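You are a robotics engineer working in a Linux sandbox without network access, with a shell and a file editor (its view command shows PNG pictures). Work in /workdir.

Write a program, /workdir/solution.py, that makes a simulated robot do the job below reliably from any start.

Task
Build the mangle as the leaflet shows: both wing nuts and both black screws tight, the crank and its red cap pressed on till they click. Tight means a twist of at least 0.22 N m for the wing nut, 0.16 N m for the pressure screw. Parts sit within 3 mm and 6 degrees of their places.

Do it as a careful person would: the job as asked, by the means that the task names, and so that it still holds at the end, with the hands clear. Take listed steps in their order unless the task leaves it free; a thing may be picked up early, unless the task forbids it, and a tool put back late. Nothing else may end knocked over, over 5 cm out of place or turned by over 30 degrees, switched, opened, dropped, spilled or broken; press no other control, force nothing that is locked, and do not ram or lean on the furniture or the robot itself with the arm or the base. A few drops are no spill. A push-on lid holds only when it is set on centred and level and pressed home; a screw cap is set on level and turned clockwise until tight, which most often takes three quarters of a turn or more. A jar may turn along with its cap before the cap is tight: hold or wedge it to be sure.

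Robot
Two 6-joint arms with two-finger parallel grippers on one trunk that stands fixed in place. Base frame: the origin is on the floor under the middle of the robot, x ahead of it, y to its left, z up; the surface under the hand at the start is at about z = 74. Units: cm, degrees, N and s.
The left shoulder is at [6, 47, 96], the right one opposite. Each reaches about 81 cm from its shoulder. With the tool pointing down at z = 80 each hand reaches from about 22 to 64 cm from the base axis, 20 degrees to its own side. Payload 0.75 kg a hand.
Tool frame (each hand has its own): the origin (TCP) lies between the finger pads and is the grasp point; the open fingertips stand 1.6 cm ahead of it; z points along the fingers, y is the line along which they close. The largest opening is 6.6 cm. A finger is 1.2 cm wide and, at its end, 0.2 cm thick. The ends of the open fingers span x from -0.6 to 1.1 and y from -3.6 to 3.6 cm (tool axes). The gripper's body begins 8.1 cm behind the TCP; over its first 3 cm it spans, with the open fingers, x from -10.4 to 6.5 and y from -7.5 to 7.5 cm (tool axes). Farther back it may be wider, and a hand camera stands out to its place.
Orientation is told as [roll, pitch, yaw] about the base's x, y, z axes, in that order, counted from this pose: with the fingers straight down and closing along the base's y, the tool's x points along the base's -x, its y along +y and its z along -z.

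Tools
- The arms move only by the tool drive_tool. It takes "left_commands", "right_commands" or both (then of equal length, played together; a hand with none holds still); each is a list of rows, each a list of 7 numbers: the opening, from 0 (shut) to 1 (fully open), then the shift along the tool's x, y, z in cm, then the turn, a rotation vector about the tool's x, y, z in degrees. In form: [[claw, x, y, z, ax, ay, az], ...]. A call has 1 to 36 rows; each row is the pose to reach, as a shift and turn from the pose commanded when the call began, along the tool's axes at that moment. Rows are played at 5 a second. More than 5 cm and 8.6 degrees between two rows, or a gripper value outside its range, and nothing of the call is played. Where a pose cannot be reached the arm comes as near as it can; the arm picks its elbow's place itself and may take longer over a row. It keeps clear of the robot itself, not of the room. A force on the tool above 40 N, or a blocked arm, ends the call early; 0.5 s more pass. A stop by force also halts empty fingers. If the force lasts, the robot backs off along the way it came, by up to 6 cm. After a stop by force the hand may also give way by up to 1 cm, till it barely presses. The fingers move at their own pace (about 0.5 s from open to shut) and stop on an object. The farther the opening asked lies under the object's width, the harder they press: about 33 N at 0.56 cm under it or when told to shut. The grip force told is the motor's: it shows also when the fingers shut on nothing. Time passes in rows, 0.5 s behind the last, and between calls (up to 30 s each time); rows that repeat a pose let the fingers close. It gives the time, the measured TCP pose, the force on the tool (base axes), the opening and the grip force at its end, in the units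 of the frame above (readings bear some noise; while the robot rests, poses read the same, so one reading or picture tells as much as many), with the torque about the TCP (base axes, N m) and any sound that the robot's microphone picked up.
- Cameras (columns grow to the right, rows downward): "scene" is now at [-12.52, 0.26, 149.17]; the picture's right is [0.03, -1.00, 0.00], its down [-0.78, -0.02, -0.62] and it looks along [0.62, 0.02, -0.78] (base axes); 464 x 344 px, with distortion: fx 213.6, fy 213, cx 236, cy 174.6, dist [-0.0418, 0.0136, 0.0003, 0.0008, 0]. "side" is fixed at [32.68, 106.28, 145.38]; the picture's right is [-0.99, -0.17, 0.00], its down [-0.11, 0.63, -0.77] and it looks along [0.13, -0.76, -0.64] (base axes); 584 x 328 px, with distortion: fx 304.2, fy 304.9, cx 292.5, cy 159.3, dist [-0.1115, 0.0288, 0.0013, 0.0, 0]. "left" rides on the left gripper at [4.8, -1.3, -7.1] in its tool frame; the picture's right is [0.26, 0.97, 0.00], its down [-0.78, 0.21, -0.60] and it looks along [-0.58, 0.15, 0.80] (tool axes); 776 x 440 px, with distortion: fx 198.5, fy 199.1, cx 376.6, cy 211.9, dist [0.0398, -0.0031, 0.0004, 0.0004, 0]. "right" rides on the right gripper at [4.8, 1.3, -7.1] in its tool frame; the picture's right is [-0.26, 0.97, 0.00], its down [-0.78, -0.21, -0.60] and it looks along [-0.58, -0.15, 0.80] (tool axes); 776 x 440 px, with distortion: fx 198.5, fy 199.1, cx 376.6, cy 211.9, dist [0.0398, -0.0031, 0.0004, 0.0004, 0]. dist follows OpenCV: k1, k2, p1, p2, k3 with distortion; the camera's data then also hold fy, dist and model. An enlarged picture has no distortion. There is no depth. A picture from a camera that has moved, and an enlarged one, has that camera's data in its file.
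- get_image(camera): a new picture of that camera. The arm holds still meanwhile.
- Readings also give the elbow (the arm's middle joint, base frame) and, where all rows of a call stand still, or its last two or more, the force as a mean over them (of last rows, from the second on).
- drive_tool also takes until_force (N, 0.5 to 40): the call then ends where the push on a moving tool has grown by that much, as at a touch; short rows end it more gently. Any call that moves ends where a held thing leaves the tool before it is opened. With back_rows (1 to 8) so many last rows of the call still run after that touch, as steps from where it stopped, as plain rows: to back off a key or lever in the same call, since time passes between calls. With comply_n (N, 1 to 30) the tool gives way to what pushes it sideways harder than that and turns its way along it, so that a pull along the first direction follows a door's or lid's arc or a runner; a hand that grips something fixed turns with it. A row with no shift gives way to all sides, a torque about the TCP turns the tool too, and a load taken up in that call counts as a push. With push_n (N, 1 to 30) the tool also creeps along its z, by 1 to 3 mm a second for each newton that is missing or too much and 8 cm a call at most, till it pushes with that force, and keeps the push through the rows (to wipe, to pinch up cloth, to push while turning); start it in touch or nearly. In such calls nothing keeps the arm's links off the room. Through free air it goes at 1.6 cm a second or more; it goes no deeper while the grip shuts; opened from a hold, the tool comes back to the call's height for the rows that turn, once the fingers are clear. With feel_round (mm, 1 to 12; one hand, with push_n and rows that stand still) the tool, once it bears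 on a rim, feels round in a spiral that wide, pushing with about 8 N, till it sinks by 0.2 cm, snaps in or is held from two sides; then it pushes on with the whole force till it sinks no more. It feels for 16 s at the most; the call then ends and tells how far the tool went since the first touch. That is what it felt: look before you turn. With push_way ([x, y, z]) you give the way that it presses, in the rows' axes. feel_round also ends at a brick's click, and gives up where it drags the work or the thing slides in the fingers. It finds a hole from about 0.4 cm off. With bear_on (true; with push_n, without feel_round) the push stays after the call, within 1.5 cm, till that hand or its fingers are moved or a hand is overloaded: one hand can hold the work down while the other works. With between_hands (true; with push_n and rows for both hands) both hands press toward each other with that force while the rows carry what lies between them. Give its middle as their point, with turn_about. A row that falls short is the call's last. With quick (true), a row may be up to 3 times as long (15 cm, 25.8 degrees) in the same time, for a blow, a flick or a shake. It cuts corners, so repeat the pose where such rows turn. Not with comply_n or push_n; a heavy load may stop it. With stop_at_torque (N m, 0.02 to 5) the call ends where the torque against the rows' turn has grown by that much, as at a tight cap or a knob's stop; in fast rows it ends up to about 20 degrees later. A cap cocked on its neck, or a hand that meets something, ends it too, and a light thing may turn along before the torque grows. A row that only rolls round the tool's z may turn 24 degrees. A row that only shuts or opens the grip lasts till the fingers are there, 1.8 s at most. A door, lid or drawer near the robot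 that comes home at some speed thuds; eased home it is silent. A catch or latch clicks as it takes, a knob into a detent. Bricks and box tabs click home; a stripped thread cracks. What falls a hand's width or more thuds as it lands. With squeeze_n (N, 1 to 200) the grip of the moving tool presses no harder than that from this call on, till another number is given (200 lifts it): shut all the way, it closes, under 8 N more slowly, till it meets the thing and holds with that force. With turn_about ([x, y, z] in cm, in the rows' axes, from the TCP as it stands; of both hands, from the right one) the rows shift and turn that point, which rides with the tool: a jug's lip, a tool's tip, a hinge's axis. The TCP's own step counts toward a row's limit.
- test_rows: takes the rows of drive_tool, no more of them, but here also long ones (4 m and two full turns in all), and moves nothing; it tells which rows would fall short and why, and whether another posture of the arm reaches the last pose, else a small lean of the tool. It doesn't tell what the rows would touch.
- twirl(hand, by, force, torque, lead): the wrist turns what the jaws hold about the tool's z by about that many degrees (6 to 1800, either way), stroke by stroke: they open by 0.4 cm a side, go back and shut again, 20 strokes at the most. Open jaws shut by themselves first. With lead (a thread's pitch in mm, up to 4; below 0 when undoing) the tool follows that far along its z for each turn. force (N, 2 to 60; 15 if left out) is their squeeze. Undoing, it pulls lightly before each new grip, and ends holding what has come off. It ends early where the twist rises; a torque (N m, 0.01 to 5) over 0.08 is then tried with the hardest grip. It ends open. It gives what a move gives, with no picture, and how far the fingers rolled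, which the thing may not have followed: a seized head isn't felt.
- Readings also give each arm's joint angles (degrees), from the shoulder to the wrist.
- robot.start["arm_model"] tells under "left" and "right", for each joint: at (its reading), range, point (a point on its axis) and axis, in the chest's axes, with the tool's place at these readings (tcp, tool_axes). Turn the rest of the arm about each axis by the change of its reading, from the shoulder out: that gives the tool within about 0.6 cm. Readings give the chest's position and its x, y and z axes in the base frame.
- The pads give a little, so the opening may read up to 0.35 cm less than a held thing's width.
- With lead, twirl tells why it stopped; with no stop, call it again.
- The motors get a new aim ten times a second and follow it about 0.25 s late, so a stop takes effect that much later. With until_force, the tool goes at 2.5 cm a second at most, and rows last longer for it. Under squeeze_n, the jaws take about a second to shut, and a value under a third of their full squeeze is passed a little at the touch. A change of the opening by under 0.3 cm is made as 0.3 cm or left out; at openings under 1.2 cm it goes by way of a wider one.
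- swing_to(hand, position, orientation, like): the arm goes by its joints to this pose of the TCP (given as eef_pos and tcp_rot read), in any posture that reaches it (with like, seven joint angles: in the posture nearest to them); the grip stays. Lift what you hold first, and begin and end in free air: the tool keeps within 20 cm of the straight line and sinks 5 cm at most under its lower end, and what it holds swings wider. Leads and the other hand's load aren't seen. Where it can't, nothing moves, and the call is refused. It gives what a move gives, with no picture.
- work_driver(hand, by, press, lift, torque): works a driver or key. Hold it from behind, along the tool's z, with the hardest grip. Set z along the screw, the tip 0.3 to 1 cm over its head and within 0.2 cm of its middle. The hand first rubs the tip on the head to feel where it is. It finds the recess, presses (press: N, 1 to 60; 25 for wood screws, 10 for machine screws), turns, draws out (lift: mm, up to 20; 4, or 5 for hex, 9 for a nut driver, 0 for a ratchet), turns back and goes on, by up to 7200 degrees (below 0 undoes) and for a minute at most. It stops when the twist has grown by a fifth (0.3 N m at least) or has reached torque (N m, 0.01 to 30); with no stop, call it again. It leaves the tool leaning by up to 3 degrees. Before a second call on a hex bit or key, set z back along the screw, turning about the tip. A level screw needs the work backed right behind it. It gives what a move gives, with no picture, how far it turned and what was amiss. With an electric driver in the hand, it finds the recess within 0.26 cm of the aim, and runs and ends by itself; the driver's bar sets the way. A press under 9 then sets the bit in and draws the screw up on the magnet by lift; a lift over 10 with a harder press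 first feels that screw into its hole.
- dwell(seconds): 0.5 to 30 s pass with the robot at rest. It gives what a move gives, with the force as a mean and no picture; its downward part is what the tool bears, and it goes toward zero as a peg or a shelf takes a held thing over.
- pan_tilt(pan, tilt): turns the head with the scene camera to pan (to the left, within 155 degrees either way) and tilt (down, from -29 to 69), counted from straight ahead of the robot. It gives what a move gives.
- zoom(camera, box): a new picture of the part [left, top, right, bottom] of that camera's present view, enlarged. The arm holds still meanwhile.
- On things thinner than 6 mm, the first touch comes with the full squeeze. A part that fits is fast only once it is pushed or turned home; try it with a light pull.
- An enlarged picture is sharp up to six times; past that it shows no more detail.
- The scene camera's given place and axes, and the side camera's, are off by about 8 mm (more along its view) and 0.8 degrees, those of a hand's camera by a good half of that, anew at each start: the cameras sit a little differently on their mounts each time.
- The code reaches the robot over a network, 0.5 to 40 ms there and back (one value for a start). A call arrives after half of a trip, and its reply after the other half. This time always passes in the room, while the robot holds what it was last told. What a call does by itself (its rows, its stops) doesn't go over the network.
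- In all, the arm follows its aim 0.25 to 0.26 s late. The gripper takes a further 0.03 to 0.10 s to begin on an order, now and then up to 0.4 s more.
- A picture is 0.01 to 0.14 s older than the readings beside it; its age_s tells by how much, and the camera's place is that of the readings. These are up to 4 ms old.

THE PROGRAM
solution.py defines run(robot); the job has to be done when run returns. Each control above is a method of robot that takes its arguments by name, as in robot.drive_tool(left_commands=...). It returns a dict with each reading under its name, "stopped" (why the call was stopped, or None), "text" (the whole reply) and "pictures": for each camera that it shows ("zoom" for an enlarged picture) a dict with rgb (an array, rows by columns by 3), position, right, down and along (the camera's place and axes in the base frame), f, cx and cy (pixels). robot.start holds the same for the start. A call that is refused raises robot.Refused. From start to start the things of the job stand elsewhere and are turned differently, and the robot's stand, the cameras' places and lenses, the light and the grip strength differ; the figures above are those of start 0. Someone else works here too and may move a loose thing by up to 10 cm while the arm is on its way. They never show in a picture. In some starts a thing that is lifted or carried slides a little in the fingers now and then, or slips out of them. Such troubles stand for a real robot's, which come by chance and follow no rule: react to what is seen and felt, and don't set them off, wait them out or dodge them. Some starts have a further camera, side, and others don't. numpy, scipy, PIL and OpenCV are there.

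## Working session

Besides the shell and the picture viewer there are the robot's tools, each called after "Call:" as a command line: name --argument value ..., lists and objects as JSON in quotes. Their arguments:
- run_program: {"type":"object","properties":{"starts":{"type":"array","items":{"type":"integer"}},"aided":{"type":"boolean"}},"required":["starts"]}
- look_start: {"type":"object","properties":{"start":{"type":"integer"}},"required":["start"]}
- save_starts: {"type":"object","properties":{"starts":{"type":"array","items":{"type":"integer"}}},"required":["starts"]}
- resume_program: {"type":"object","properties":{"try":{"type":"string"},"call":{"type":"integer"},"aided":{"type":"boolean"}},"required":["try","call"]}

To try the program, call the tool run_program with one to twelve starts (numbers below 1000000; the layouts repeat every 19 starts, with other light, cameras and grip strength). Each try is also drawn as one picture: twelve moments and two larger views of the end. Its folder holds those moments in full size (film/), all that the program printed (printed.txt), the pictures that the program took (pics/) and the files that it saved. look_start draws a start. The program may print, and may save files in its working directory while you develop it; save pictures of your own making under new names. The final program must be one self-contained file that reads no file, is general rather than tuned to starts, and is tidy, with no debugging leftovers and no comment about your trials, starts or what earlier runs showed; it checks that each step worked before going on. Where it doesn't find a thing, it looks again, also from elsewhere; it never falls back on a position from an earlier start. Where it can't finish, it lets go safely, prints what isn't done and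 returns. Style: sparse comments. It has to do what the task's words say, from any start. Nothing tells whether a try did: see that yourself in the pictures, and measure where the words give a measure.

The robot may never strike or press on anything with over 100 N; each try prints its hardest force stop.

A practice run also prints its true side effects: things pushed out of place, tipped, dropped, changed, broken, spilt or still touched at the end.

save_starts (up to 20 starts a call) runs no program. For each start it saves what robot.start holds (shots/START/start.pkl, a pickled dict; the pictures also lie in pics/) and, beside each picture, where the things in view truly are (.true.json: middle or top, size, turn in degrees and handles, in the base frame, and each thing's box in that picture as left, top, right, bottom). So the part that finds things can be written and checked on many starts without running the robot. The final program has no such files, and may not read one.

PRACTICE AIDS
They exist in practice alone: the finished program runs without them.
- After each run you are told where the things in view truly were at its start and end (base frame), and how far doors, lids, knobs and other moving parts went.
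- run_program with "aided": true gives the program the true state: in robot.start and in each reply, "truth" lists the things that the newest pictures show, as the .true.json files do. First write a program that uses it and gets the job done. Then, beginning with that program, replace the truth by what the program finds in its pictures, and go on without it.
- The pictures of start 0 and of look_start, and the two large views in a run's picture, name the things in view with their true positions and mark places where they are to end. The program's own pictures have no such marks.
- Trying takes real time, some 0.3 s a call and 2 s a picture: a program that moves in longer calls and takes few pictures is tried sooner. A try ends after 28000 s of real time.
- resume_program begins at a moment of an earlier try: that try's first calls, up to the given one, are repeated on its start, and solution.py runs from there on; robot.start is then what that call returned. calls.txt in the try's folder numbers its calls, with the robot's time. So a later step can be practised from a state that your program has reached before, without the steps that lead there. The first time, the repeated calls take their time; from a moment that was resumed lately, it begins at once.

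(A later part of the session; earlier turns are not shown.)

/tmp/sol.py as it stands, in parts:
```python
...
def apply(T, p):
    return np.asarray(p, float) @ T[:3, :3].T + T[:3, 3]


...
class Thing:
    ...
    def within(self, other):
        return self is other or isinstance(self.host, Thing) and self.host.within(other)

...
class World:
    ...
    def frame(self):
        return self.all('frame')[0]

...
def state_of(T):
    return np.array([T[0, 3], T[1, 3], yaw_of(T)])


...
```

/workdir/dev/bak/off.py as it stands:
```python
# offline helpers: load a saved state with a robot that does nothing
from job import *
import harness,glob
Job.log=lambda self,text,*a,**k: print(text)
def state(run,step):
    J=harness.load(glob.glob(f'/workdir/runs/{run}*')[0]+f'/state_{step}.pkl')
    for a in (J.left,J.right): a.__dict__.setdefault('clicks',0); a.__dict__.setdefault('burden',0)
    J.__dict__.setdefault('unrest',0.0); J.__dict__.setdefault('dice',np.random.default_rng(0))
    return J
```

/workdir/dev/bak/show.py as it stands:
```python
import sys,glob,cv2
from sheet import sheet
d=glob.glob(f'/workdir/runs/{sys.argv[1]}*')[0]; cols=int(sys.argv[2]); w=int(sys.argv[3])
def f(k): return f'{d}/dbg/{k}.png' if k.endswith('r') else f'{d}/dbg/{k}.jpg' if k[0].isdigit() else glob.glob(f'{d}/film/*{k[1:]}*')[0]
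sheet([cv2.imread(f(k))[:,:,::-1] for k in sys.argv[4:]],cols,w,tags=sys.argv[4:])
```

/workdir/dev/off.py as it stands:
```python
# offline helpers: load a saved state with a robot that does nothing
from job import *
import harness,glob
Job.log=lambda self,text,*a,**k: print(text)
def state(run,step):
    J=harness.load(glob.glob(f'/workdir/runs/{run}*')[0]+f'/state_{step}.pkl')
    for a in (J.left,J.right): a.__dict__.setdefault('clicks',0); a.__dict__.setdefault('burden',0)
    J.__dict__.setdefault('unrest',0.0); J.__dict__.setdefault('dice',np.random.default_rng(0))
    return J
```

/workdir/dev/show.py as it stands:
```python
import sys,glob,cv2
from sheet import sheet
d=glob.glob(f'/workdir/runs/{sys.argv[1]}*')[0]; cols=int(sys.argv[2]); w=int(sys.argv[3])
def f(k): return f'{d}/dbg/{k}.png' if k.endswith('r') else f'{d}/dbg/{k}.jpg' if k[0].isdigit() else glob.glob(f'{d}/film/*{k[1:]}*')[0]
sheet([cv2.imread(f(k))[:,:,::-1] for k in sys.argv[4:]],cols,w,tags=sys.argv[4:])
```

Call:
run_program --starts '[195,196,197,198,199,201,202,207]'

```text
start 195: the program ran to its end; ended at 1878 s after 1281 calls; force stops 0; side effects: none; picture: runs/079_start195/film.png
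truly, at the start (base frame, cm): mangle frame middle [57.1, 7.9, 83.8], turned -93.0 degrees; drip pan middle [60.8, -27.1, 75.0], turned -94.0 degrees; drive roller middle [51.7, 30.2, 76.8], turned -95.0 degrees; pressure roller middle [50.9, 37.9, 76.8], turned -95.0 degrees; top bar middle [33.2, 10.6, 75.3], turned -91.0 degrees; brass bearing middle [31.3, -7.6, 75.1], turned -102.0 degrees; sliding bearing middle [37.2, -8.2, 75.7], turned -83.0 degrees; coil spring middle [34.5, -21.0, 75.4], turned -115.0 degrees; spring button middle [30.3, -19.0, 74.7], turned -101.0 degrees; feed board middle [50.4, 47.1, 74.5], turned -2.0 degrees; brass bearing middle [43.3, -2.5, 75.1], turned -108.0 degrees; sliding bearing middle [32.5, -14.6, 75.7], turned -97.0 degrees; coil spring middle [37.9, -14.0, 75.4], turned -109.0 degrees; spring button middle [32.8, -30.1, 74.7], turned -71.0 degrees; feed board middle [52.2, 57.1, 74.5], turned 1.0 degrees; wing nut middle [37.2, -4.0, 75.0], turned 14.0 degrees
truly, at the end (base frame, cm): mangle frame middle [37.3, 15.5, 83.8], turned -91.0 degrees; drip pan middle [37.2, 15.6, 76.6], turned -91.0 degrees; drive roller middle [37.2, 14.3, 80.4], turned 179.0 degrees; pressure roller middle [37.3, 15.6, 84.3], turned 179.0 degrees; top bar middle [37.3, 15.5, 91.9], turned -91.0 degrees; brass bearing middle [37.1, 5.1, 79.7], turned 89.0 degrees; sliding bearing middle [37.5, 26.1, 85.6], turned 89.0 degrees; coil spring middle [37.2, 5.1, 87.5], turned 39.0 degrees; spring button middle [37.5, 26.2, 89.0], turned 55.0 degrees; feed board middle [43.0, 15.5, 81.7], turned 89.0 degrees; brass bearing middle [37.4, 26.1, 79.7], turned -91.0 degrees; sliding bearing middle [37.2, 5.1, 85.6], turned 89.0 degrees; coil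 spring middle [37.5, 26.2, 87.5], turned 53.0 degrees; spring button middle [37.2, 5.1, 89.0], turned 146.0 degrees; feed board middle [31.6, 15.6, 81.7], turned -91.0 degrees; wing nut middle [34.4, 26.1, 92.8], turned -145.0 degrees
  308 s  Looking for the brass bearing.
  317 s  The left hand backs off.
real 2474 cpu 105 MB 326

start 196: the program ran to its end; ended at 1571 s after 1118 calls; force stops 0; side effects: none; picture: runs/079_start196/film.png
truly, at the start (base frame, cm): mangle frame middle [56.8, 19.6, 83.8], turned -103.0 degrees; drip pan middle [64.0, -14.5, 75.0], turned -102.0 degrees; drive roller middle [53.5, 40.0, 76.8], turned -83.0 degrees; pressure roller middle [51.1, 47.3, 76.8], turned -83.0 degrees; top bar middle [37.1, 19.4, 75.3], turned -100.0 degrees; brass bearing middle [30.1, -0.6, 75.1], turned -89.0 degrees; sliding bearing middle [51.9, -4.5, 75.7], turned -87.0 degrees; coil spring middle [40.2, -6.5, 75.4], turned -69.0 degrees; spring button middle [36.2, -10.8, 74.7], turned -91.0 degrees; feed board middle [50.0, 56.1, 74.5], turned 0.0 degrees; brass bearing middle [33.3, -6.3, 75.1], turned -83.0 degrees; sliding bearing middle [39.3, 0.8, 75.7], turned -95.0 degrees; coil spring middle [37.3, -20.3, 75.4], turned -91.0 degrees; spring button middle [35.9, -16.1, 74.7], turned -124.0 degrees; feed board middle [57.9, 64.6, 74.5], turned 5.0 degrees; wing nut middle [46.8, 2.4, 75.0], turned 7.0 degrees
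truly, at the end (base frame, cm): mangle frame middle [42.6, 21.3, 83.8], turned -95.0 degrees; drip pan middle [42.5, 21.4, 76.6], turned -95.0 degrees; drive roller middle [42.5, 20.0, 80.4], turned 175.0 degrees; pressure roller middle [42.6, 21.3, 84.3], turned 175.0 degrees; top bar middle [42.7, 21.3, 91.9], turned -95.0 degrees; brass bearing middle [43.6, 31.8, 79.7], turned -95.0 degrees; sliding bearing middle [41.5, 10.8, 85.6], turned 85.0 degrees; coil spring middle [43.5, 31.7, 87.5], turned -13.0 degrees; spring button middle [43.6, 31.8, 89.0], turned -37.0 degrees; feed board middle [48.2, 20.7, 81.7], turned 85.0 degrees; brass bearing middle [41.6, 10.9, 79.7], turned -95.0 degrees; sliding bearing middle [43.5, 31.7, 85.6], turned -95.0 degrees; coil spring middle [41.5, 10.8, 87.5], turned -38.0 degrees; spring button middle [41.5, 10.9, 89.1], turned -69.0 degrees; feed board middle [36.9, 21.9, 81.7], turned -95.0 degrees; wing nut middle [40.5, 32.0, 92.8], turned -162.0 degrees
  429 s  Looking for the red bearing.
real 2065 cpu 85 MB 325

start 197: the program ran to its end; ended at 1208 s after 845 calls; force stops 0; side effects: none; picture: runs/079_start197/film.png
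truly, at the start (base frame, cm): mangle frame middle [55.6, 11.3, 83.8], turned -84.0 degrees; drip pan middle [60.5, -25.6, 75.0], turned -69.0 degrees; drive roller middle [49.0, 30.0, 76.8], turned -87.0 degrees; pressure roller middle [47.2, 37.5, 76.8], turned -87.0 degrees; top bar middle [37.2, 9.9, 75.3], turned -98.0 degrees; brass bearing middle [30.8, -8.0, 75.1], turned -77.0 degrees; sliding bearing middle [37.1, -5.9, 75.7], turned -81.0 degrees; coil spring middle [41.3, -15.5, 75.4], turned -124.0 degrees; spring button middle [35.0, -22.1, 74.7], turned -85.0 degrees; feed board middle [42.8, 45.6, 74.5], turned 2.0 degrees; brass bearing middle [32.4, -13.3, 75.1], turned -98.0 degrees; sliding bearing middle [49.2, -4.6, 75.7], turned -92.0 degrees; coil spring middle [31.1, -23.0, 75.4], turned -106.0 degrees; spring button middle [31.9, -29.7, 74.7], turned -78.0 degrees; feed board middle [54.0, 59.1, 74.5], turned -18.0 degrees; wing nut middle [41.2, -10.9, 75.0], turned -10.0 degrees
truly, at the end (base frame, cm): mangle frame middle [36.0, 13.0, 83.8], turned -105.0 degrees; drip pan middle [36.0, 13.1, 76.6], turned -105.0 degrees; drive roller middle [35.7, 11.6, 80.4], turned 165.0 degrees; pressure roller middle [36.2, 12.9, 84.3], turned 165.0 degrees; top bar middle [36.0, 12.9, 91.9], turned -105.0 degrees; brass bearing middle [38.8, 23.2, 79.7], turned 75.0 degrees; sliding bearing middle [38.8, 23.1, 85.6], turned -105.0 degrees; coil spring middle [38.7, 23.1, 87.5], turned 59.0 degrees; spring button middle [38.4, 23.1, 89.0], turned -119.0 degrees; feed board middle [42.8, 45.6, 74.5], turned 2.0 degrees; brass bearing middle [33.3, 2.9, 79.7], turned 75.0 degrees; sliding bearing middle [33.3, 2.9, 85.6], turned 75.0 degrees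; coil spring middle [33.2, 2.9, 87.5], turned 177.0 degrees; spring button middle [33.0, 2.9, 89.0], turned -114.0 degrees; feed board middle [54.0, 59.1, 74.5], turned -18.0 degrees; wing nut middle [35.8, 23.9, 92.8], turned -146.0 degrees
 1201 s  The screw has slipped from the fingers.
 1201 s  The left hand backs off.
e "/workdir/dev/hands.py", line 282, in locate
    raise Lost(frame)
world.Lost: <world.Thing object at 0x7f9742200440>

real 1360 cpu 76 MB 325

start 198: the program ran to its end; ended at 1618 s after 1122 calls; force stops 0; side effects: none; picture: runs/079_start198/film.png
truly, at the start (base frame, cm): mangle frame middle [52.4, 24.7, 83.8], turned -101.0 degrees; drip pan middle [60.3, -7.2, 75.0], turned -116.0 degrees; drive roller middle [41.1, 44.8, 76.8], turned -91.0 degrees; pressure roller middle [39.8, 52.4, 76.8], turned -91.0 degrees; top bar middle [31.0, 25.1, 75.3], turned -100.0 degrees; brass bearing middle [28.9, 5.9, 75.1], turned -105.0 degrees; sliding bearing middle [35.7, 5.0, 75.7], turned -93.0 degrees; coil spring middle [36.5, -3.7, 75.4], turned -93.0 degrees; spring button middle [30.2, -6.5, 74.7], turned -72.0 degrees; feed board middle [47.6, 61.3, 74.5], turned 3.0 degrees; brass bearing middle [29.1, -0.2, 75.1], turned -96.0 degrees; sliding bearing middle [36.3, 0.8, 75.7], turned -86.0 degrees; coil spring middle [45.7, -17.0, 75.4], turned -97.0 degrees; spring button middle [29.8, -13.3, 74.7], turned -75.0 degrees; feed board middle [45.4, 69.7, 74.5], turned 1.0 degrees; wing nut middle [43.0, 7.5, 75.0], turned 13.0 degrees
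truly, at the end (base frame, cm): mangle frame middle [46.8, 26.6, 83.8], turned -100.0 degrees; drip pan middle [46.7, 26.7, 76.6], turned -100.0 degrees; drive roller middle [46.5, 25.4, 80.4], turned 170.0 degrees; pressure roller middle [46.8, 26.5, 84.3], turned 170.0 degrees; top bar middle [46.8, 26.7, 91.9], turned -100.0 degrees; brass bearing middle [48.6, 37.0, 79.7], turned -100.0 degrees; sliding bearing middle [48.7, 36.9, 85.6], turned -100.0 degrees; coil spring middle [48.6, 36.9, 87.5], turned -37.0 degrees; spring button middle [48.6, 36.9, 89.0], turned -19.0 degrees; feed board middle [52.4, 25.6, 81.7], turned 80.0 degrees; brass bearing middle [44.9, 16.3, 79.7], turned -100.0 degrees; sliding bearing middle [45.0, 16.3, 85.6], turned -100.0 degrees; coil spring middle [45.0, 16.3, 87.5], turned -64.0 degrees; spring button middle [45.0, 16.3, 89.0], turned 0.0 degrees; feed board middle [41.2, 27.6, 81.7], turned -100.0 degrees; wing nut middle [45.6, 37.5, 92.8], turned -129.0 degrees
real 2230 cpu 77 MB 326

start 199: the program ran to its end; ended at 1368 s after 991 calls; force stops 0; side effects: none; picture: runs/079_start199/film.png
truly, at the start (base frame, cm): mangle frame middle [57.5, 31.0, 83.8], turned -84.0 degrees; drip pan middle [62.7, -3.0, 75.0], turned -89.0 degrees; drive roller middle [49.1, 50.0, 76.8], turned -85.0 degrees; pressure roller middle [46.9, 57.4, 76.8], turned -85.0 degrees; top bar middle [39.2, 30.4, 75.3], turned -80.0 degrees; brass bearing middle [29.6, 12.1, 75.1], turned -88.0 degrees; sliding bearing middle [35.6, 12.6, 75.7], turned -76.0 degrees; coil spring middle [37.6, -2.6, 75.4], turned -107.0 degrees; spring button middle [30.0, 0.7, 74.7], turned -66.0 degrees; feed board middle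 [47.4, 65.8, 74.5], turned -1.0 degrees; brass bearing middle [33.7, 8.0, 75.1], turned -85.0 degrees; sliding bearing middle [41.2, 5.0, 75.7], turned -97.0 degrees; coil spring middle [51.3, -2.3, 75.4], turned -110.0 degrees; spring button middle [32.5, -9.3, 74.7], turned -77.0 degrees; feed board middle [50.5, 79.3, 74.5], turned 29.0 degrees; wing nut middle [51.5, 10.0, 75.0], turned 11.0 degrees
truly, at the end (base frame, cm): mangle frame middle [47.8, 28.7, 83.8], turned -102.0 degrees; drip pan middle [47.7, 28.8, 76.6], turned -102.0 degrees; drive roller middle [47.4, 27.5, 80.4], turned 168.0 degrees; pressure roller middle [48.0, 28.8, 84.3], turned 168.0 degrees; top bar middle [47.9, 28.8, 91.9], turned -102.0 degrees; brass bearing middle [50.0, 39.1, 79.7], turned -102.0 degrees; sliding bearing middle [50.0, 39.1, 85.6], turned 78.0 degrees; coil spring middle [49.9, 39.0, 87.5], turned -62.0 degrees; spring button middle [49.7, 39.0, 89.0], turned -19.0 degrees; feed board middle [53.4, 27.6, 81.7], turned 78.0 degrees; brass bearing middle [45.6, 18.5, 79.7], turned -102.0 degrees; sliding bearing middle [45.6, 18.5, 85.6], turned -102.0 degrees; coil spring middle [45.4, 18.5, 87.5], turned -169.0 degrees; spring button middle [45.3, 18.6, 89.0], turned -30.0 degrees; feed board middle [42.2, 29.9, 81.7], turned -102.0 degrees; wing nut middle [48.6, 17.8, 92.8], turned -135.0 degrees
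  112 s  Looking for the pan.
ands.py", line 628, in drag
    raise Trouble(f'no way to move the {thing.name}')
world.Trouble: no way to move the cap

real 2030 cpu 76 MB 325

start 201: the program ran to its end; ended at 1409 s after 967 calls; force stops 0; side effects: none; picture: runs/079_start201/film.png
truly, at the start (base frame, cm): mangle frame middle [46.4, 33.4, 83.8], turned -88.0 degrees; drip pan middle [55.2, 0.7, 75.0], turned -103.0 degrees; drive roller middle [47.6, 51.7, 76.8], turned -92.0 degrees; pressure roller middle [46.5, 59.4, 76.8], turned -92.0 degrees; top bar middle [28.7, 35.0, 75.3], turned -97.0 degrees; brass bearing middle [29.2, 16.4, 75.1], turned -84.0 degrees; sliding bearing middle [36.0, 15.1, 75.7], turned -85.0 degrees; coil spring middle [47.1, 15.5, 75.4], turned -77.0 degrees; spring button middle [26.9, 3.9, 74.7], turned -79.0 degrees; feed board middle [34.4, 70.3, 74.5], turned 1.0 degrees; brass bearing middle [26.9, 11.4, 75.1], turned -101.0 degrees; sliding bearing middle [40.5, 5.3, 75.7], turned -74.0 degrees; coil spring middle [35.4, 9.5, 75.4], turned -86.0 degrees; spring button middle [26.3, -1.8, 74.7], turned -97.0 degrees; feed board middle [49.5, 83.1, 74.5], turned -25.0 degrees; wing nut middle [41.3, 15.5, 75.0], turned 8.0 degrees
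truly, at the end (base frame, cm): mangle frame middle [36.9, 34.8, 83.8], turned -100.0 degrees; drip pan middle [36.8, 34.9, 76.6], turned -100.0 degrees; drive roller middle [36.6, 33.6, 80.4], turned 171.0 degrees; pressure roller middle [37.0, 34.8, 84.3], turned 171.0 degrees; top bar middle [36.8, 34.9, 91.9], turned -100.0 degrees; brass bearing middle [38.6, 45.2, 79.7], turned -100.0 degrees; sliding bearing middle [38.7, 45.2, 85.6], turned 80.0 degrees; coil spring middle [35.2, 24.4, 87.5], turned -46.0 degrees; spring button middle [38.6, 45.2, 89.0], turned -47.0 degrees; feed board middle [42.4, 33.8, 81.7], turned 80.0 degrees; brass bearing middle [35.1, 24.5, 79.7], turned -100.0 degrees; sliding bearing middle [35.2, 24.5, 85.6], turned -100.0 degrees; coil spring middle [38.7, 45.2, 87.5], turned -34.0 degrees; spring button middle [35.1, 24.4, 89.0], turned -106.0 degrees; feed board middle [31.3, 35.8, 81.7], turned -100.0 degrees; wing nut middle [35.6, 45.7, 92.8], turned 55.0 degrees
real 1889 cpu 77 MB 326

start 202: the program ran to its end; ended at 1288 s after 876 calls; force stops 0; side effects: mg screw0 on the floor; picture: runs/079_start202/film.png
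truly, at the start (base frame, cm): mangle frame middle [56.2, 8.6, 83.8], turned -101.0 degrees; drip pan middle [66.7, -19.8, 75.0], turned -103.0 degrees; drive roller middle [48.0, 29.2, 76.8], turned -79.0 degrees; pressure roller middle [45.1, 36.4, 76.8], turned -79.0 degrees; top bar middle [36.9, 7.2, 75.3], turned -99.0 degrees; brass bearing middle [30.8, -8.9, 75.1], turned -94.0 degrees; sliding bearing middle [37.9, -9.8, 75.7], turned -97.0 degrees; coil spring middle [50.8, -11.6, 75.4], turned -92.0 degrees; spring button middle [31.8, -21.6, 74.7], turned -57.0 degrees; feed board middle [52.1, 47.1, 74.5], turned -2.0 degrees; brass bearing middle [32.1, -16.2, 75.1], turned -75.0 degrees; sliding bearing middle [40.7, -15.4, 75.7], turned -72.0 degrees; coil spring middle [39.6, -24.0, 75.4], turned -75.0 degrees; spring button middle [34.5, -29.3, 74.7], turned -72.0 degrees; feed board middle [54.7, 57.0, 74.5], turned -8.0 degrees; wing nut middle [45.2, -9.6, 75.0], turned 1.0 degrees
truly, at the end (base frame, cm): mangle frame middle [34.9, 12.5, 83.8], turned -91.0 degrees; drip pan middle [34.8, 12.5, 76.6], turned -91.0 degrees; drive roller middle [35.0, 11.1, 80.4], turned 179.0 degrees; pressure roller middle [34.7, 12.3, 84.3], turned 179.0 degrees; top bar middle [34.9, 12.5, 91.9], turned -91.0 degrees; brass bearing middle [35.1, 23.1, 79.7], turned 89.0 degrees; sliding bearing middle [35.0, 23.0, 85.6], turned 89.0 degrees; coil spring middle [35.2, 23.0, 87.5], turned 68.0 degrees; spring button middle [35.3, 23.0, 89.0], turned 2.0 degrees; feed board middle [52.1, 47.1, 74.5], turned -2.0 degrees; brass bearing middle [34.8, 2.0, 79.7], turned 89.0 degrees; sliding bearing middle [34.7, 2.0, 85.6], turned 89.0 degrees; coil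 spring middle [34.9, 2.0, 87.5], turned 90.0 degrees; spring button middle [35.0, 2.0, 89.0], turned 85.0 degrees; feed board middle [54.7, 57.0, 74.5], turned -8.0 degrees; wing nut middle [31.9, 23.1, 92.8], turned 27.0 degrees
, in put_back
    raise Trouble(f'no place to set down the {thing.name}')
world.Trouble: no place to set down the screw

real 1688 cpu 82 MB 326

start 207: the program ran to its end; ended at 1748 s after 1170 calls; force stops 1, the hardest at 40 N; side effects: none; picture: runs/079_start207/film.png
truly, at the start (base frame, cm): mangle frame middle [47.5, 35.0, 83.8], turned -90.0 degrees; drip pan middle [64.8, 3.7, 75.0], turned -91.0 degrees; drive roller middle [48.3, 54.1, 76.8], turned -77.0 degrees; pressure roller middle [45.1, 61.2, 76.8], turned -77.0 degrees; top bar middle [30.3, 32.9, 75.3], turned -88.0 degrees; brass bearing middle [29.6, 14.8, 75.1], turned -84.0 degrees; sliding bearing middle [36.2, 17.0, 75.7], turned -85.0 degrees; coil spring middle [27.8, 4.5, 75.4], turned -65.0 degrees; spring button middle [40.0, 6.7, 74.7], turned -113.0 degrees; feed board middle [44.4, 71.7, 74.5], turned 1.0 degrees; brass bearing middle [27.0, 9.0, 75.1], turned -84.0 degrees; sliding bearing middle [46.9, 3.6, 75.7], turned -75.0 degrees; coil spring middle [33.1, -0.6, 75.4], turned -86.0 degrees; spring button middle [38.9, -0.1, 74.7], turned -104.0 degrees; feed board middle [41.2, 80.4, 74.5], turned -1.0 degrees; wing nut middle [42.6, 16.9, 75.0], turned 1.0 degrees
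truly, at the end (base frame, cm): mangle frame middle [35.8, 34.8, 83.8], turned -95.0 degrees; drip pan middle [35.7, 34.9, 76.6], turned 85.0 degrees; drive roller middle [35.6, 33.6, 80.4], turned 175.0 degrees; pressure roller middle [35.8, 34.8, 84.3], turned 175.0 degrees; top bar middle [35.8, 34.8, 91.9], turned -95.0 degrees; brass bearing middle [36.6, 45.4, 79.7], turned -95.0 degrees; sliding bearing middle [36.7, 45.4, 85.6], turned -95.0 degrees; coil spring middle [36.7, 45.3, 87.5], turned -28.0 degrees; spring button middle [36.7, 45.3, 89.1], turned -58.0 degrees; feed board middle [41.4, 34.3, 81.7], turned 85.0 degrees; brass bearing middle [34.9, 24.4, 79.7], turned -95.0 degrees; sliding bearing middle [34.9, 24.4, 85.6], turned -95.0 degrees; coil spring middle [34.9, 24.4, 87.5], turned -40.0 degrees; spring button middle [34.9, 24.4, 89.1], turned -48.0 degrees; feed board middle [30.1, 35.3, 81.7], turned -95.0 degrees; wing nut middle [33.6, 45.6, 92.8], turned 86.0 degrees
  275 s  Looking for the brass bearing.
  488 s  The spring has slipped from the fingers.
  597 s  The top bar has slipped from the fingers.
  735 s  The left hand backs off.
  842 s  Looking for the wing nut.
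  842 s  The left hand backs off.
real 2626 cpu 91 MB 325
```

```bash
cd /workdir/dev; cat lg; ./lg 079_start197 | sed -n '/saved put_nuts/,$p' | cut -c1-230 | grep -av "stroke\|  step " | tail -60
```

```text
#!/bin/bash
# lg RUNPREFIX [from-pattern] : log without traceback noise
f=$(ls -d /workdir/runs/$1*|head -1)/log.txt
if [ -n "$2" ]; then sed -n "/$2/,\$p" $f; else cat $f; fi | grep -v "^    \|calibrate\|^$\|^During\|^Traceback" | sed 's/  File "\/workdir\/dev\//  /; s/\[ */[/g; s/  */ /g' | cut -c1-170
[804 1155s] === saved put_nuts at call 804
[804 1155s] carry by right lean 12 to [10.5 0. 16.5]
[808 1163s] spot screw 0.41 edges 0.47 <139>
[813 1168s] take screw right miss [0.07 -0.03 0.06 -0.02 -0.01 -0.02] opening 3.06 settle [0.16, 0.17, 0.08]
[816 1172s] locate 0.42 n 572 fix [-0.08 0.15 0.13 0.4 -0.03 -0.01] <140>
[817 1172s] holds screw 0.48 [0. -0.01 -0.01 -0.05 0.19 0.06] 0.50 [0.09 -0.01 -0.09 -0.04 -0.4 0.26] <141>
[819 1174s] locate 0.43 n 528 fix [-0.03 0.04 0.02 0.13 -0.02 -0.05] <142>
[820 1174s] holds screw 0.53 [0.01 0. -0.01 -0.01 0.03 0.04] 0.54 [0.01 0. -0.02 0.05 -0.01 0.24] <143>
[820 1174s] settle [0.05]
[821 1176s] feed -0.30 [-0.05 -0.04 -0.43] 0.1 f [-5.04 2.27 0.7 ]
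[822 1176s] feed -0.83 [-0.03 -0.05 -0.83] 0.1 f [-5.55 1.76 0.5 ]
[823 1177s] lower -0.10 [0.06 0. 0.16] f [2.2 4.6 2.6]
[827 1180s] locate 0.44 n 631 fix [0.01 0.01 0.05 0.02 0. -0.03] <144>
[828 1180s] inspect screw 0.48 n 267 off [0.06 -0.06 -0.06] [-0.18 -0.03 0.05] of [0.48 0.46 0.25] <145>
[828 1180s] seated screw 0.48 off 0.07
[828 1180s] carry by left lean 0 to [-10.5 0. 16.5]
[831 1191s] locate 0.49 n 789 fix [0.19 -0.06 0.03 -0.15 0.06 -0. ] <146>
[832 1191s] inspect screw 0.52 n 269 off [0. 0.08 -0.18] [1.59 0.74 0.08] of [0.52] <147>
[837 1196s] take screw left miss [-0. -0.02 0.09 0.26 -0.04 -0.01] opening 3.06 settle [0.18, 0.05]
 [839] drive_tool stopped=stopped in row 2 (left hand): the held thing left the tool; the commanded pose is now the measured one heard=None
[839 1201s] back off
[842 1203s] locate failed 0.16 n 714 <148>
 hands.py", line 561, in persist
 job.py", line 519, in action
 hands.py", line 389, in take
 arm.py", line 267, in line
 arm.py", line 275, in trace
 arm.py", line 222, in follow
 arm.py", line 194, in send
world.Lost
 File "solution.py", line 10, in run
 job.py", line 536, in put_screws
 job.py", line 530, in stand_screw
 hands.py", line 568, in persist
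 hands.py", line 733, in regain
 hands.py", line 298, in inspect
 hands.py", line 282, in locate
world.Lost: <world.Thing object at 0x7f9742200440>
```

```bash
cd /workdir/dev; ./lg 079_start202 | sed -n '/saved put_nuts/,$p' | cut -c1-230 | grep -av "stroke\|  step " | tail -70
```

```text
[801 1161s] === saved put_nuts at call 801
[801 1161s] carry by right lean 62 to [-10.5 0. 16.5]
[805 1170s] spot screw 0.33 edges 0.38 <137>
[810 1175s] take screw right miss [0.02 0.11 -0.01 -0.2 -0.23 0. ] opening 3.06 settle [0.37, 0.07]
[813 1183s] locate 0.89 n 52 fix [0. 0. 0. 0. 0. 0.] <138>
[814 1183s] holds screw 0.50 [-0.08 -0.02 -0.06 0.78 0.67 -1.16] 0.55 [-0.09 0.01 -0.04 1.06 1.54 -1.48] <139>
[816 1185s] locate 0.62 n 133 fix [0. 0. 0. 0. 0. 0.] <140>
[817 1185s] holds screw 0.55 [-0.01 0.01 0.01 0.05 -0.38 -0.12] 0.56 [0. 0.01 -0.02 0.01 -0.77 -0.25] <141>
[820 1187s] settle [0.14, 0.13, 0.2, 0.08]
[821 1188s] feed -0.30 [-0.06 -0.03 0.11] 0.6 f [-0.52 0.69 4.9 ]
[822 1194s] rubbed [0.14 0.27 0.38] 0.5 f [-3.31 0.23 0.2 ]
[823 1195s] feed -0.30 [0.12 0.32 0.08] 0.6 f [5.23 -1.48 1.8 ]
[824 1201s] rubbed [0.33 0.24 0.12] 0.3 f [-0.21 0.5 -1.1 ]
[825 1202s] feed -0.30 [0.1 0.28 0.08] 0.6 f [5.66 -2.67 1.9 ]
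[827 1203s] locate 0.60 n 138 fix [0. 0. 0. 0. 0. 0.] <142>
[828 1203s] holds screw 0.42 [0.08 0.03 0.05 -0.68 -0.68 1.03] 0.50 [0.13 -0.01 -0.01 -1.1 -2.74 1.49] <143>
[831 1206s] settle [0.16, 0.26, 0.19, 0.08]
[832 1207s] feed -0.30 [-0. 0. 0.05] 0.5 f [-5.06 2.39 1. ]
[833 1212s] rubbed [0.04 -0.17 0.26] 0.2 f [-3.11 0.43 -0.4 ]
[834 1214s] feed -0.30 [0. -0.12 0.04] 0.4 f [4.58 -3.5 3.3 ]
[835 1220s] rubbed [0.28 0.23 0.14] 0.3 f [2.61 -0.34 -1.2 ]
[836 1221s] feed -0.30 [0.09 0.18 0.01] 0.1 f [4.94 -1.79 0.9 ]
[837 1222s] feed -0.39 [-0.02 0.16 -0. ] 0.5 f [0.19 0.6 3.3 ]
[839 1222s] locate 0.59 n 151 fix [0. 0. 0. 0. 0. 0.] <144>
[840 1222s] holds screw 0.54 [-0.02 -0.01 -0.01 -0.13 -0.25 0.13] 0.55 [0. -0.02 -0.06 -0.48 -1.18 -0.13] <145>
[840 1222s] settle [0.06]
[841 1224s] feed -0.30 [0.01 0.05 0.08] 0.3 f [-5.08 3.69 0.2 ]
[842 1230s] rubbed [0.24 0.08 0.42] 0.5 f [1.1 0.12 -0.7 ]
[843 1231s] feed -0.30 [0.14 0.1 0.01] 0.4 f [5.76 -2.47 0.8 ]
[844 1232s] feed -0.39 [0.06 0.12 0.01] 0.4 f [5.02 -0.79 1.6 ]
[845 1238s] rubbed [0.23 0.17 0.18] 0.4 f [2.24 -1.85 -0.7 ]
[846 1239s] feed -0.30 [0.02 0.11 0.01] 0.3 f [3.84 -1.81 0.3 ]
[847 1240s] feed -0.39 [-0.03 0.12 0.02] 0.6 f [0.08 0.7 3.3 ]
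[849 1241s] locate 0.63 n 141 fix [0. 0. 0. 0. 0. 0.] <146>
[850 1241s] holds screw 0.44 [0.06 -0.01 0.05 -0.3 -0.57 0.35] 0.51 [0.11 -0.01 -0.01 -0.6 -3.29 -0.06] <147>
[853 1244s] settle [0.17, 0.26, 0.12, 0.04]
[854 1245s] feed -0.30 [-0.01 -0.04 0.09] 0.1 f [-6.55 2.35 -0.7 ]
[855 1250s] rubbed [0.09 -0.22 0.37] 0.3 f [4.45 -2.3 -1. ]
[856 1252s] feed -0.30 [-0.06 -0.1 0. ] 0.4 f [6.36 -2.56 1.2 ]
[857 1252s] feed -0.40 [-0.14 -0.02 0.02] 0.9 f [-0.64 1.89 4.8 ]
[858 1258s] rubbed [-0.01 -0.17 0.03] 0.5 f [-6.45 2.25 -0.3 ]
[859 1259s] feed -0.37 [0.01 -0.06 0. ] 0.5 f [3.73 -1.42 1.3 ]
[861 1260s] locate 0.62 n 156 fix [0. 0. 0. 0. 0. 0.] <148>
[862 1260s] holds screw 0.47 [0.01 -0. 0.01 -0.14 0.56 0.07] 0.54 [0.21 -0. 0.03 -0.23 -2.64 -0.36] <149>
[863 1261s] settle [0.52, 0.07]
[864 1262s] feed -0.30 [-0.04 0.06 -0.14] 0.8 f [-2.62 1.04 6.7 ]
[865 1263s] feed -0.54 [-0.07 0.07 -0.15] 0.8 f [-2.62 0.84 4.7 ]
[866 1269s] rubbed [0.08 0.04 -0.02] 0.5 f [-4.92 0.69 0.2 ]
[867 1270s] feed -0.42 [0.07 0.01 -0.11] 0.3 f [5.05 -2.19 0.3 ]
[868 1271s] feed -0.51 [0.05 0.02 -0.12] 0.3 f [5.55 -2.07 1.5 ]
[869 1277s] rubbed [0.23 0.16 -0.13] 0.3 f [-1.62 0.86 -0.8 ]
[870 1278s] feed -0.53 [0.16 0.2 -0.25] 0.2 f [7.17 -2.84 -0.3 ]
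[871 1279s] feed -0.65 [0.07 0.15 -0.25] 0.4 f [5.25 -1.98 1.9 ]
 File "solution.py", line 10, in run
 job.py", line 536, in put_screws
 job.py", line 530, in stand_screw
 hands.py", line 561, in persist
 job.py", line 525, in action
 hands.py", line 524, in put_back
world.Trouble: no place to set down the screw
 [873] drive_tool stopped=None heard=thud
 [874] drive_tool stopped=None heard=thud, thud, thud, thud
```

```bash
cd /workdir/dev; ./lg 079_start199 | sed -n '/saved put_crank/,$p' | cut -c1-230 | tail -40
```

```text
[989 1359s] === saved put_crank at call 989
 File "solution.py", line 10, in run
 job.py", line 557, in put_cap
 job.py", line 244, in fit
 hands.py", line 561, in persist
 job.py", line 226, in action
 job.py", line 84, in fetch
 hands.py", line 667, in bring
 hands.py", line 659, in shift_thing
 hands.py", line 561, in persist
 hands.py", line 651, in action
 hands.py", line 628, in drag
world.Trouble: no way to move the cap
```

```bash
cd /workdir/dev; ./lg 079_start197 | grep -a "\] walk" | tail -2; cat > t76.py <<'E'
from off import *
np.set_printoptions(precision=1,suppress=True,linewidth=200)
J=state('079_start197','put_nuts'); print(state_of(J.world.frame.T))
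J=state('079_start199','put_crank'); w=J.world; print(state_of(w.frame.T))
for t in w.things:
    if not t.within(w.frame): print(t.name,t.T[:3,3],apply(inv(w.frame.T),t.T[:3,3]),t.T[2,2])
E
python t76.py; for f in ../runs/07[2-9]*/log.txt; do grep -a "carry by" $f | sed 's/.*carry by//; s/\[ */[/; s/  */ /g; s/ 0. 16.5\]//' | tr '\n' ';' | sed "s|^|$(basename $(dirname $f)) |"; [ -n "$(grep -a 'carry by' $f)" ] && echo " rubs $(sed -n '/saved put_nuts/,/saved put_screws/p' $f | grep -ac rubbed)"; done; python show.py 079_start197 2 776 146 147 148 148r
```

```text
[166 236s] walk [37.91 12.76 -99.02] reach 0.5 goal [37. 13.76 -100. ] 1.8
[180 252s] walk [37.45 12.87 -101.05] reach 1.0 goal [37.45 12.87 -101.05] 1.0
[  37.3   12.8 -101.2]
[  48.3   29.2 -102.1]
rack [46.3 52.6 74. ] [-22.5  -6.8  -0. ] 1.0
block [46.1 -2.6 74. ] [31.6  4.5 -0. ] 1.0000000000000002
cap [62.8 14.1 74. ] [11.7 17.4  0. ] 0.9999999999999998
072_start20  left lean 45 to [-10.5; right lean 35 to [10.5; rubs 0
072_start21  right lean 35 to [10.5; left lean 0 to [-10.5; right lean 35 to [10.5; rubs 4
072_start23  right lean 45 to [10.5; left lean 0 to [-10.5; left lean 1 to [-10.5; left lean 1 to [-10.5; right lean 35 to [10.5; rubs 0
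072_start24  right lean 24 to [10.5; left lean 0 to [-10.5; left lean 0 to [-10.5; rubs 1
074_start25  right lean 35 to [10.5; left lean 0 to [-10.5; right lean 35 to [10.5; rubs 1
074_start27  left lean 24 to [-10.5; left lean 35 to [10.5; rubs 0
074_start32  right lean 24 to [10.5; left lean 0 to [-10.5; right lean 24 to [10.5; rubs 0
074_start33  left lean 35 to [-10.5; left lean 33 to [10.5; rubs 2
074_start40  left lean 54 to [-10.5; right lean 45 to [10.5; rubs 1
074_start43  right lean 12 to [10.5; left lean 1 to [-10.5; right lean 12 to [10.5; rubs 2
076_start35  left lean 54 to [-10.5; right lean 45 to [10.5; rubs 1
076_start36  left lean 24 to [-10.5; left lean 35 to [10.5; rubs 1
076_start37  left lean 45 to [-10.5; right lean 45 to [10.5; rubs 1
076_start48  left lean 35 to [-10.5; left lean 35 to [-10.5; right lean 35 to [10.5; rubs 0
076_start52  left lean 35 to [-10.5; right lean 62 to [10.5; rubs 0
076_start59  right lean 35 to [10.5; left lean 1 to [-10.5; right lean 35 to [10.5; rubs 0
076_start71  left lean 35 to [-10.5; right lean 62 to [10.5; rubs 5
079_start195  right lean 24 to [10.5; left lean 0 to [-10.5; right lean 24 to [10.5; rubs 3
079_start196  right lean 45 to [10.5; left lean 0 to [-10.5; right lean 45 to [10.5; rubs 1
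079_start197  right lean 12 to [10.5; left lean 0 to [-10.5; rubs 0
079_start198  left lean 24 to [-10.5; left lean 35 to [10.5; rubs 2
079_start199  left lean 12 to [-10.5; left lean 24 to [10.5; rubs 0
079_start201  left lean 12 to [-10.5; left lean 24 to [10.5; rubs 0
079_start202  right lean 62 to [-10.5; rubs 10
079_start207  left lean 24 to [-10.5; left lean 35 to [10.5; rubs 2
```

View /workdir/pics/a.png

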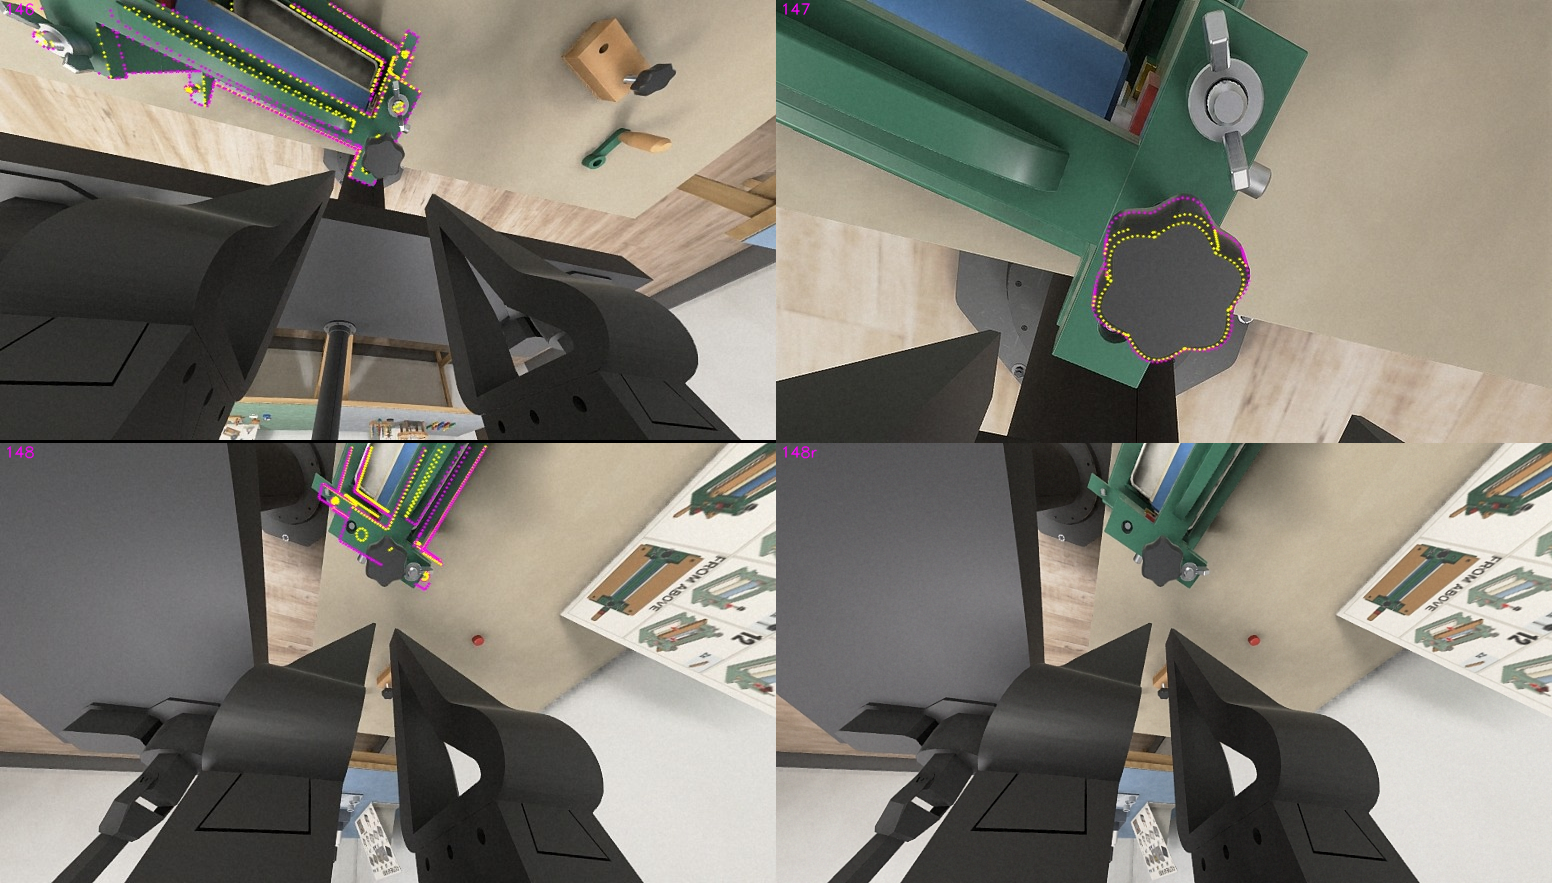

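```bash
cd /workdir/dev; cat > tx <<'E'
#!/bin/bash
# tx RUN from to side
awk -v a=$2 -v b=$3 -v s=$4 '/^#[0-9]+ /{n=substr($1,2)+0; if(n>=a&&n<=b){sub(/keys=.*/,""); printf "\n%s",$0}; next} n>=a&&n<=b&&($0~"^"s"_(eef|tcp|ft|mom|open|joint a)"||/^stopped|heard/){sub(s"_",""); sub(/: /,""); printf " %s",substr($0,1,70)}' $(ls -d /workdir/runs/$1*|head -1)/texts.txt; echo
E
chmod +x tx; ./tx 079_start197 835 841 left; ./tx 079_start197 822 826 right; for r in 079_start195 079_start196 074_start43 076_start59; do n=$(./lg $r | grep -a "take screw left" | head -1 | sed 's/^\[//; s/ .*//'); ./tx $r $n $((n+2)) left; done
```

```text
#835 drive_tool {}  eef_pos[34.56, 3.27, 97.08] tcp_rot[-1.9, 0.5, 178.6] ft_force[2.7, -4.1, 0.5] moment[0.03, 0.0, -0.04] opening5.0 joint angles[57.4, 36.6, 0.0, 52.4, -1.6, 92.3, -124.1]
#836 drive_tool {}  eef_pos[34.56, 3.34, 96.63] tcp_rot[-2.0, 0.5, 178.6] ft_force[2.9, -4.6, 0.3] moment[0.02, 0.01, -0.01] opening5.0 joint angles[57.4, 36.6, 0.0, 53.3, -1.6, 91.5, -124.1]
#837 drive_tool {'squeeze_n': 25}  eef_pos[34.56, 3.39, 96.65] tcp_rot[-2.2, 0.4, 178.7] ft_force[-0.7, 0.5, 0.5] moment[-0.14, -0.12, 0.02] opening3.06 joint angles[57.4, 36.6, 0.0, 53.3, -1.5, 91.7, -124.0]
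#838 drive_tool {}  eef_pos[33.69, 1.05, 96.72] tcp_rot[0.7, -0.1, -87.9] ft_force[3.8, -16.9, -6.3] moment[-0.14, -0.09, -0.14] opening1.22 joint angles[59.1, 39.0, 0.0, 48.8, -0.5, 91.8, -28.8]
#839 drive_tool {}  eef_pos[33.79, 0.98, 100.41] tcp_rot[0.7, 0.2, -87.9] ft_force[-0.1, 1.4, -2.6] moment[-0.06, 0.0, 0.01] opening0.0 joint angles[59.1, 41.3, 0.0, 37.7, -0.7, 100.9, -29.0] stopped in row 2 (left hand)the held thing left the tool; the commande
#840 drive_tool {}  eef_pos[33.78, 0.99, 100.41] tcp_rot[0.7, 0.2, -87.9] ft_force[-1.8, 1.9, -0.5] moment[0.0, -0.03, 0.0] opening0.99 joint angles[59.1, 41.3, 0.0, 37.6, -0.7, 101.0, -29.0]
#841 drive_tool {}  eef_pos[33.53, 1.41, 104.32] tcp_rot[1.3, -0.9, -88.2] ft_force[-2.1, 3.7, -1.3] moment[-0.02, 0.0, 0.02] opening0.99 joint angles[59.2, 41.8, 0.0, 29.0, -0.8, 107.8, -29.3]

#822 drive_tool {}  eef_pos[34.96, 2.08, 97.58] tcp_rot[4.5, -10.2, 58.8] ft_force[2.8, 5.1, 0.5] moment[-0.02, 0.0, -0.02] opening3.06 joint angles[57.8, 39.0, 0.0, 47.9, 4.7, 83.0, -1.6]
#823 drive_tool {}  eef_pos[34.99, 1.99, 97.22] tcp_rot[4.5, -10.3, 58.7] ft_force[2.2, 4.6, 2.6] moment[-0.16, 0.12, -0.02] opening3.06 joint angles[57.7, 38.7, 0.0, 49.1, 4.8, 82.0, -1.7]
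#824 drive_tool {}  eef_pos[34.99, 1.99, 97.22] tcp_rot[4.5, -10.4, 58.7] ft_force[2.5, 3.1, 4.1] moment[-0.23, 0.1, 0.03] opening3.06 joint angles[57.7, 38.5, 0.0, 49.4, 4.8, 81.7, -1.7]
#825 drive_tool {}  eef_pos[35.05, 1.93, 97.18] tcp_rot[4.3, -10.4, 58.7] ft_force[1.6, 1.7, 0.1] moment[0.05, 0.04, 0.02] opening3.84 joint angles[57.7, 38.5, 0.0, 49.5, 4.5, 81.7, -1.7]
#826 drive_tool {}  eef_pos[34.99, 1.85, 99.95] tcp_rot[4.2, -10.3, 59.1] ft_force[-3.3, -5.1, -1.2] moment[0.0, -0.01, 0.01] opening3.84 joint angles[57.7, 39.1, 0.0, 43.1, 4.5, 87.6, -1.6]

#864 drive_tool {'squeeze_n': 25}  eef_pos[36.86, 4.06, 97.56] tcp_rot[-2.9, -3.4, -68.6] ft_force[0.8, -0.2, 0.4] moment[0.07, 0.03, 0.03] opening3.08 joint angles[52.9, 34.8, 0.0, 54.8, 3.7, 87.9, -15.8]
#865 drive_tool {}  eef_pos[37.12, 4.66, 97.57] tcp_rot[-2.6, 2.6, 26.4] ft_force[3.5, -3.9, 1.4] moment[0.11, 0.0, -0.35] opening3.08 joint angles[52.5, 34.3, 0.0, 55.5, 3.1, 88.1, 78.9]
#866 drive_tool {}  eef_pos[37.1, 4.65, 100.92] tcp_rot[-2.0, 2.9, 25.9] ft_force[-2.3, 2.6, -2.1] moment[0.0, -0.01, 0.06] opening3.08 joint angles[52.4, 35.5, 0.0, 47.0, 3.3, 96.1, 78.8]

#822 drive_tool {'squeeze_n': 25}  eef_pos[41.98, 10.13, 96.82] tcp_rot[4.8, -0.6, -57.1] ft_force[1.1, -0.1, 2.8] moment[0.14, 0.08, -0.01] opening3.04 joint angles[47.5, 32.3, 0.0, 60.5, -4.6, 85.9, -9.4]
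#823 drive_tool {}  eef_pos[41.98, 10.49, 96.91] tcp_rot[-0.3, -5.2, 38.5] ft_force[3.5, -4.8, -0.4] moment[-0.06, -0.05, -0.04] opening3.06 joint angles[47.4, 32.2, 0.0, 60.5, -5.1, 86.6, 86.1]
#824 drive_tool {}  eef_pos[42.01, 10.64, 100.71] tcp_rot[-0.1, -5.5, 39.2] ft_force[-3.6, 2.8, -1.8] moment[-0.03, -0.01, 0.05] opening3.06 joint angles[47.4, 32.3, 0.0, 53.0, -5.4, 94.1, 86.2]

#964 drive_tool {'squeeze_n': 25}  eef_pos[33.59, 2.65, 97.24] tcp_rot[-4.0, -3.0, -52.7] ft_force[0.3, 0.1, 0.0] moment[-0.05, -0.03, -0.01] opening3.06 joint angles[56.6, 32.4, 0.0, 59.5, 3.8, 84.9, 3.6]
#965 drive_tool {}  eef_pos[33.76, 3.14, 97.22] tcp_rot[-1.9, 3.4, 43.1] ft_force[2.5, -3.7, 0.4] moment[-0.03, -0.01, -0.06] opening3.06 joint angles[56.5, 32.2, 0.0, 59.8, 3.1, 85.5, 99.4]
#966 drive_tool {}  eef_pos[33.7, 3.24, 101.13] tcp_rot[-1.8, 3.5, 42.8] ft_force[-2.6, 4.0, -1.8] moment[0.0, -0.03, 0.04] opening3.06 joint angles[56.5, 32.4, 0.0, 52.0, 3.2, 93.3, 99.5]

#829 drive_tool {'squeeze_n': 25}  eef_pos[39.49, 9.48, 97.06] tcp_rot[-3.6, -1.6, -52.3] ft_force[0.5, -0.6, 1.1] moment[-0.04, 0.01, -0.02] opening3.04 joint angles[46.8, 29.4, 0.0, 64.8, 3.8, 84.6, -6.0]
#830 drive_tool {}  eef_pos[39.31, 9.69, 97.38] tcp_rot[-0.5, 3.1, 43.0] ft_force[-0.6, -0.2, -1.9] moment[-0.11, 0.0, -0.02] opening3.04 joint angles[47.0, 29.4, 0.0, 64.3, 3.1, 85.9, 89.8]
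#831 drive_tool {}  eef_pos[39.31, 9.84, 101.14] tcp_rot[-0.2, 2.8, 42.6] ft_force[-2.5, 2.8, -1.6] moment[-0.05, 0.0, 0.03] opening3.04 joint angles[47.0, 29.3, 0.0, 57.2, 2.9, 93.3, 89.7]
```

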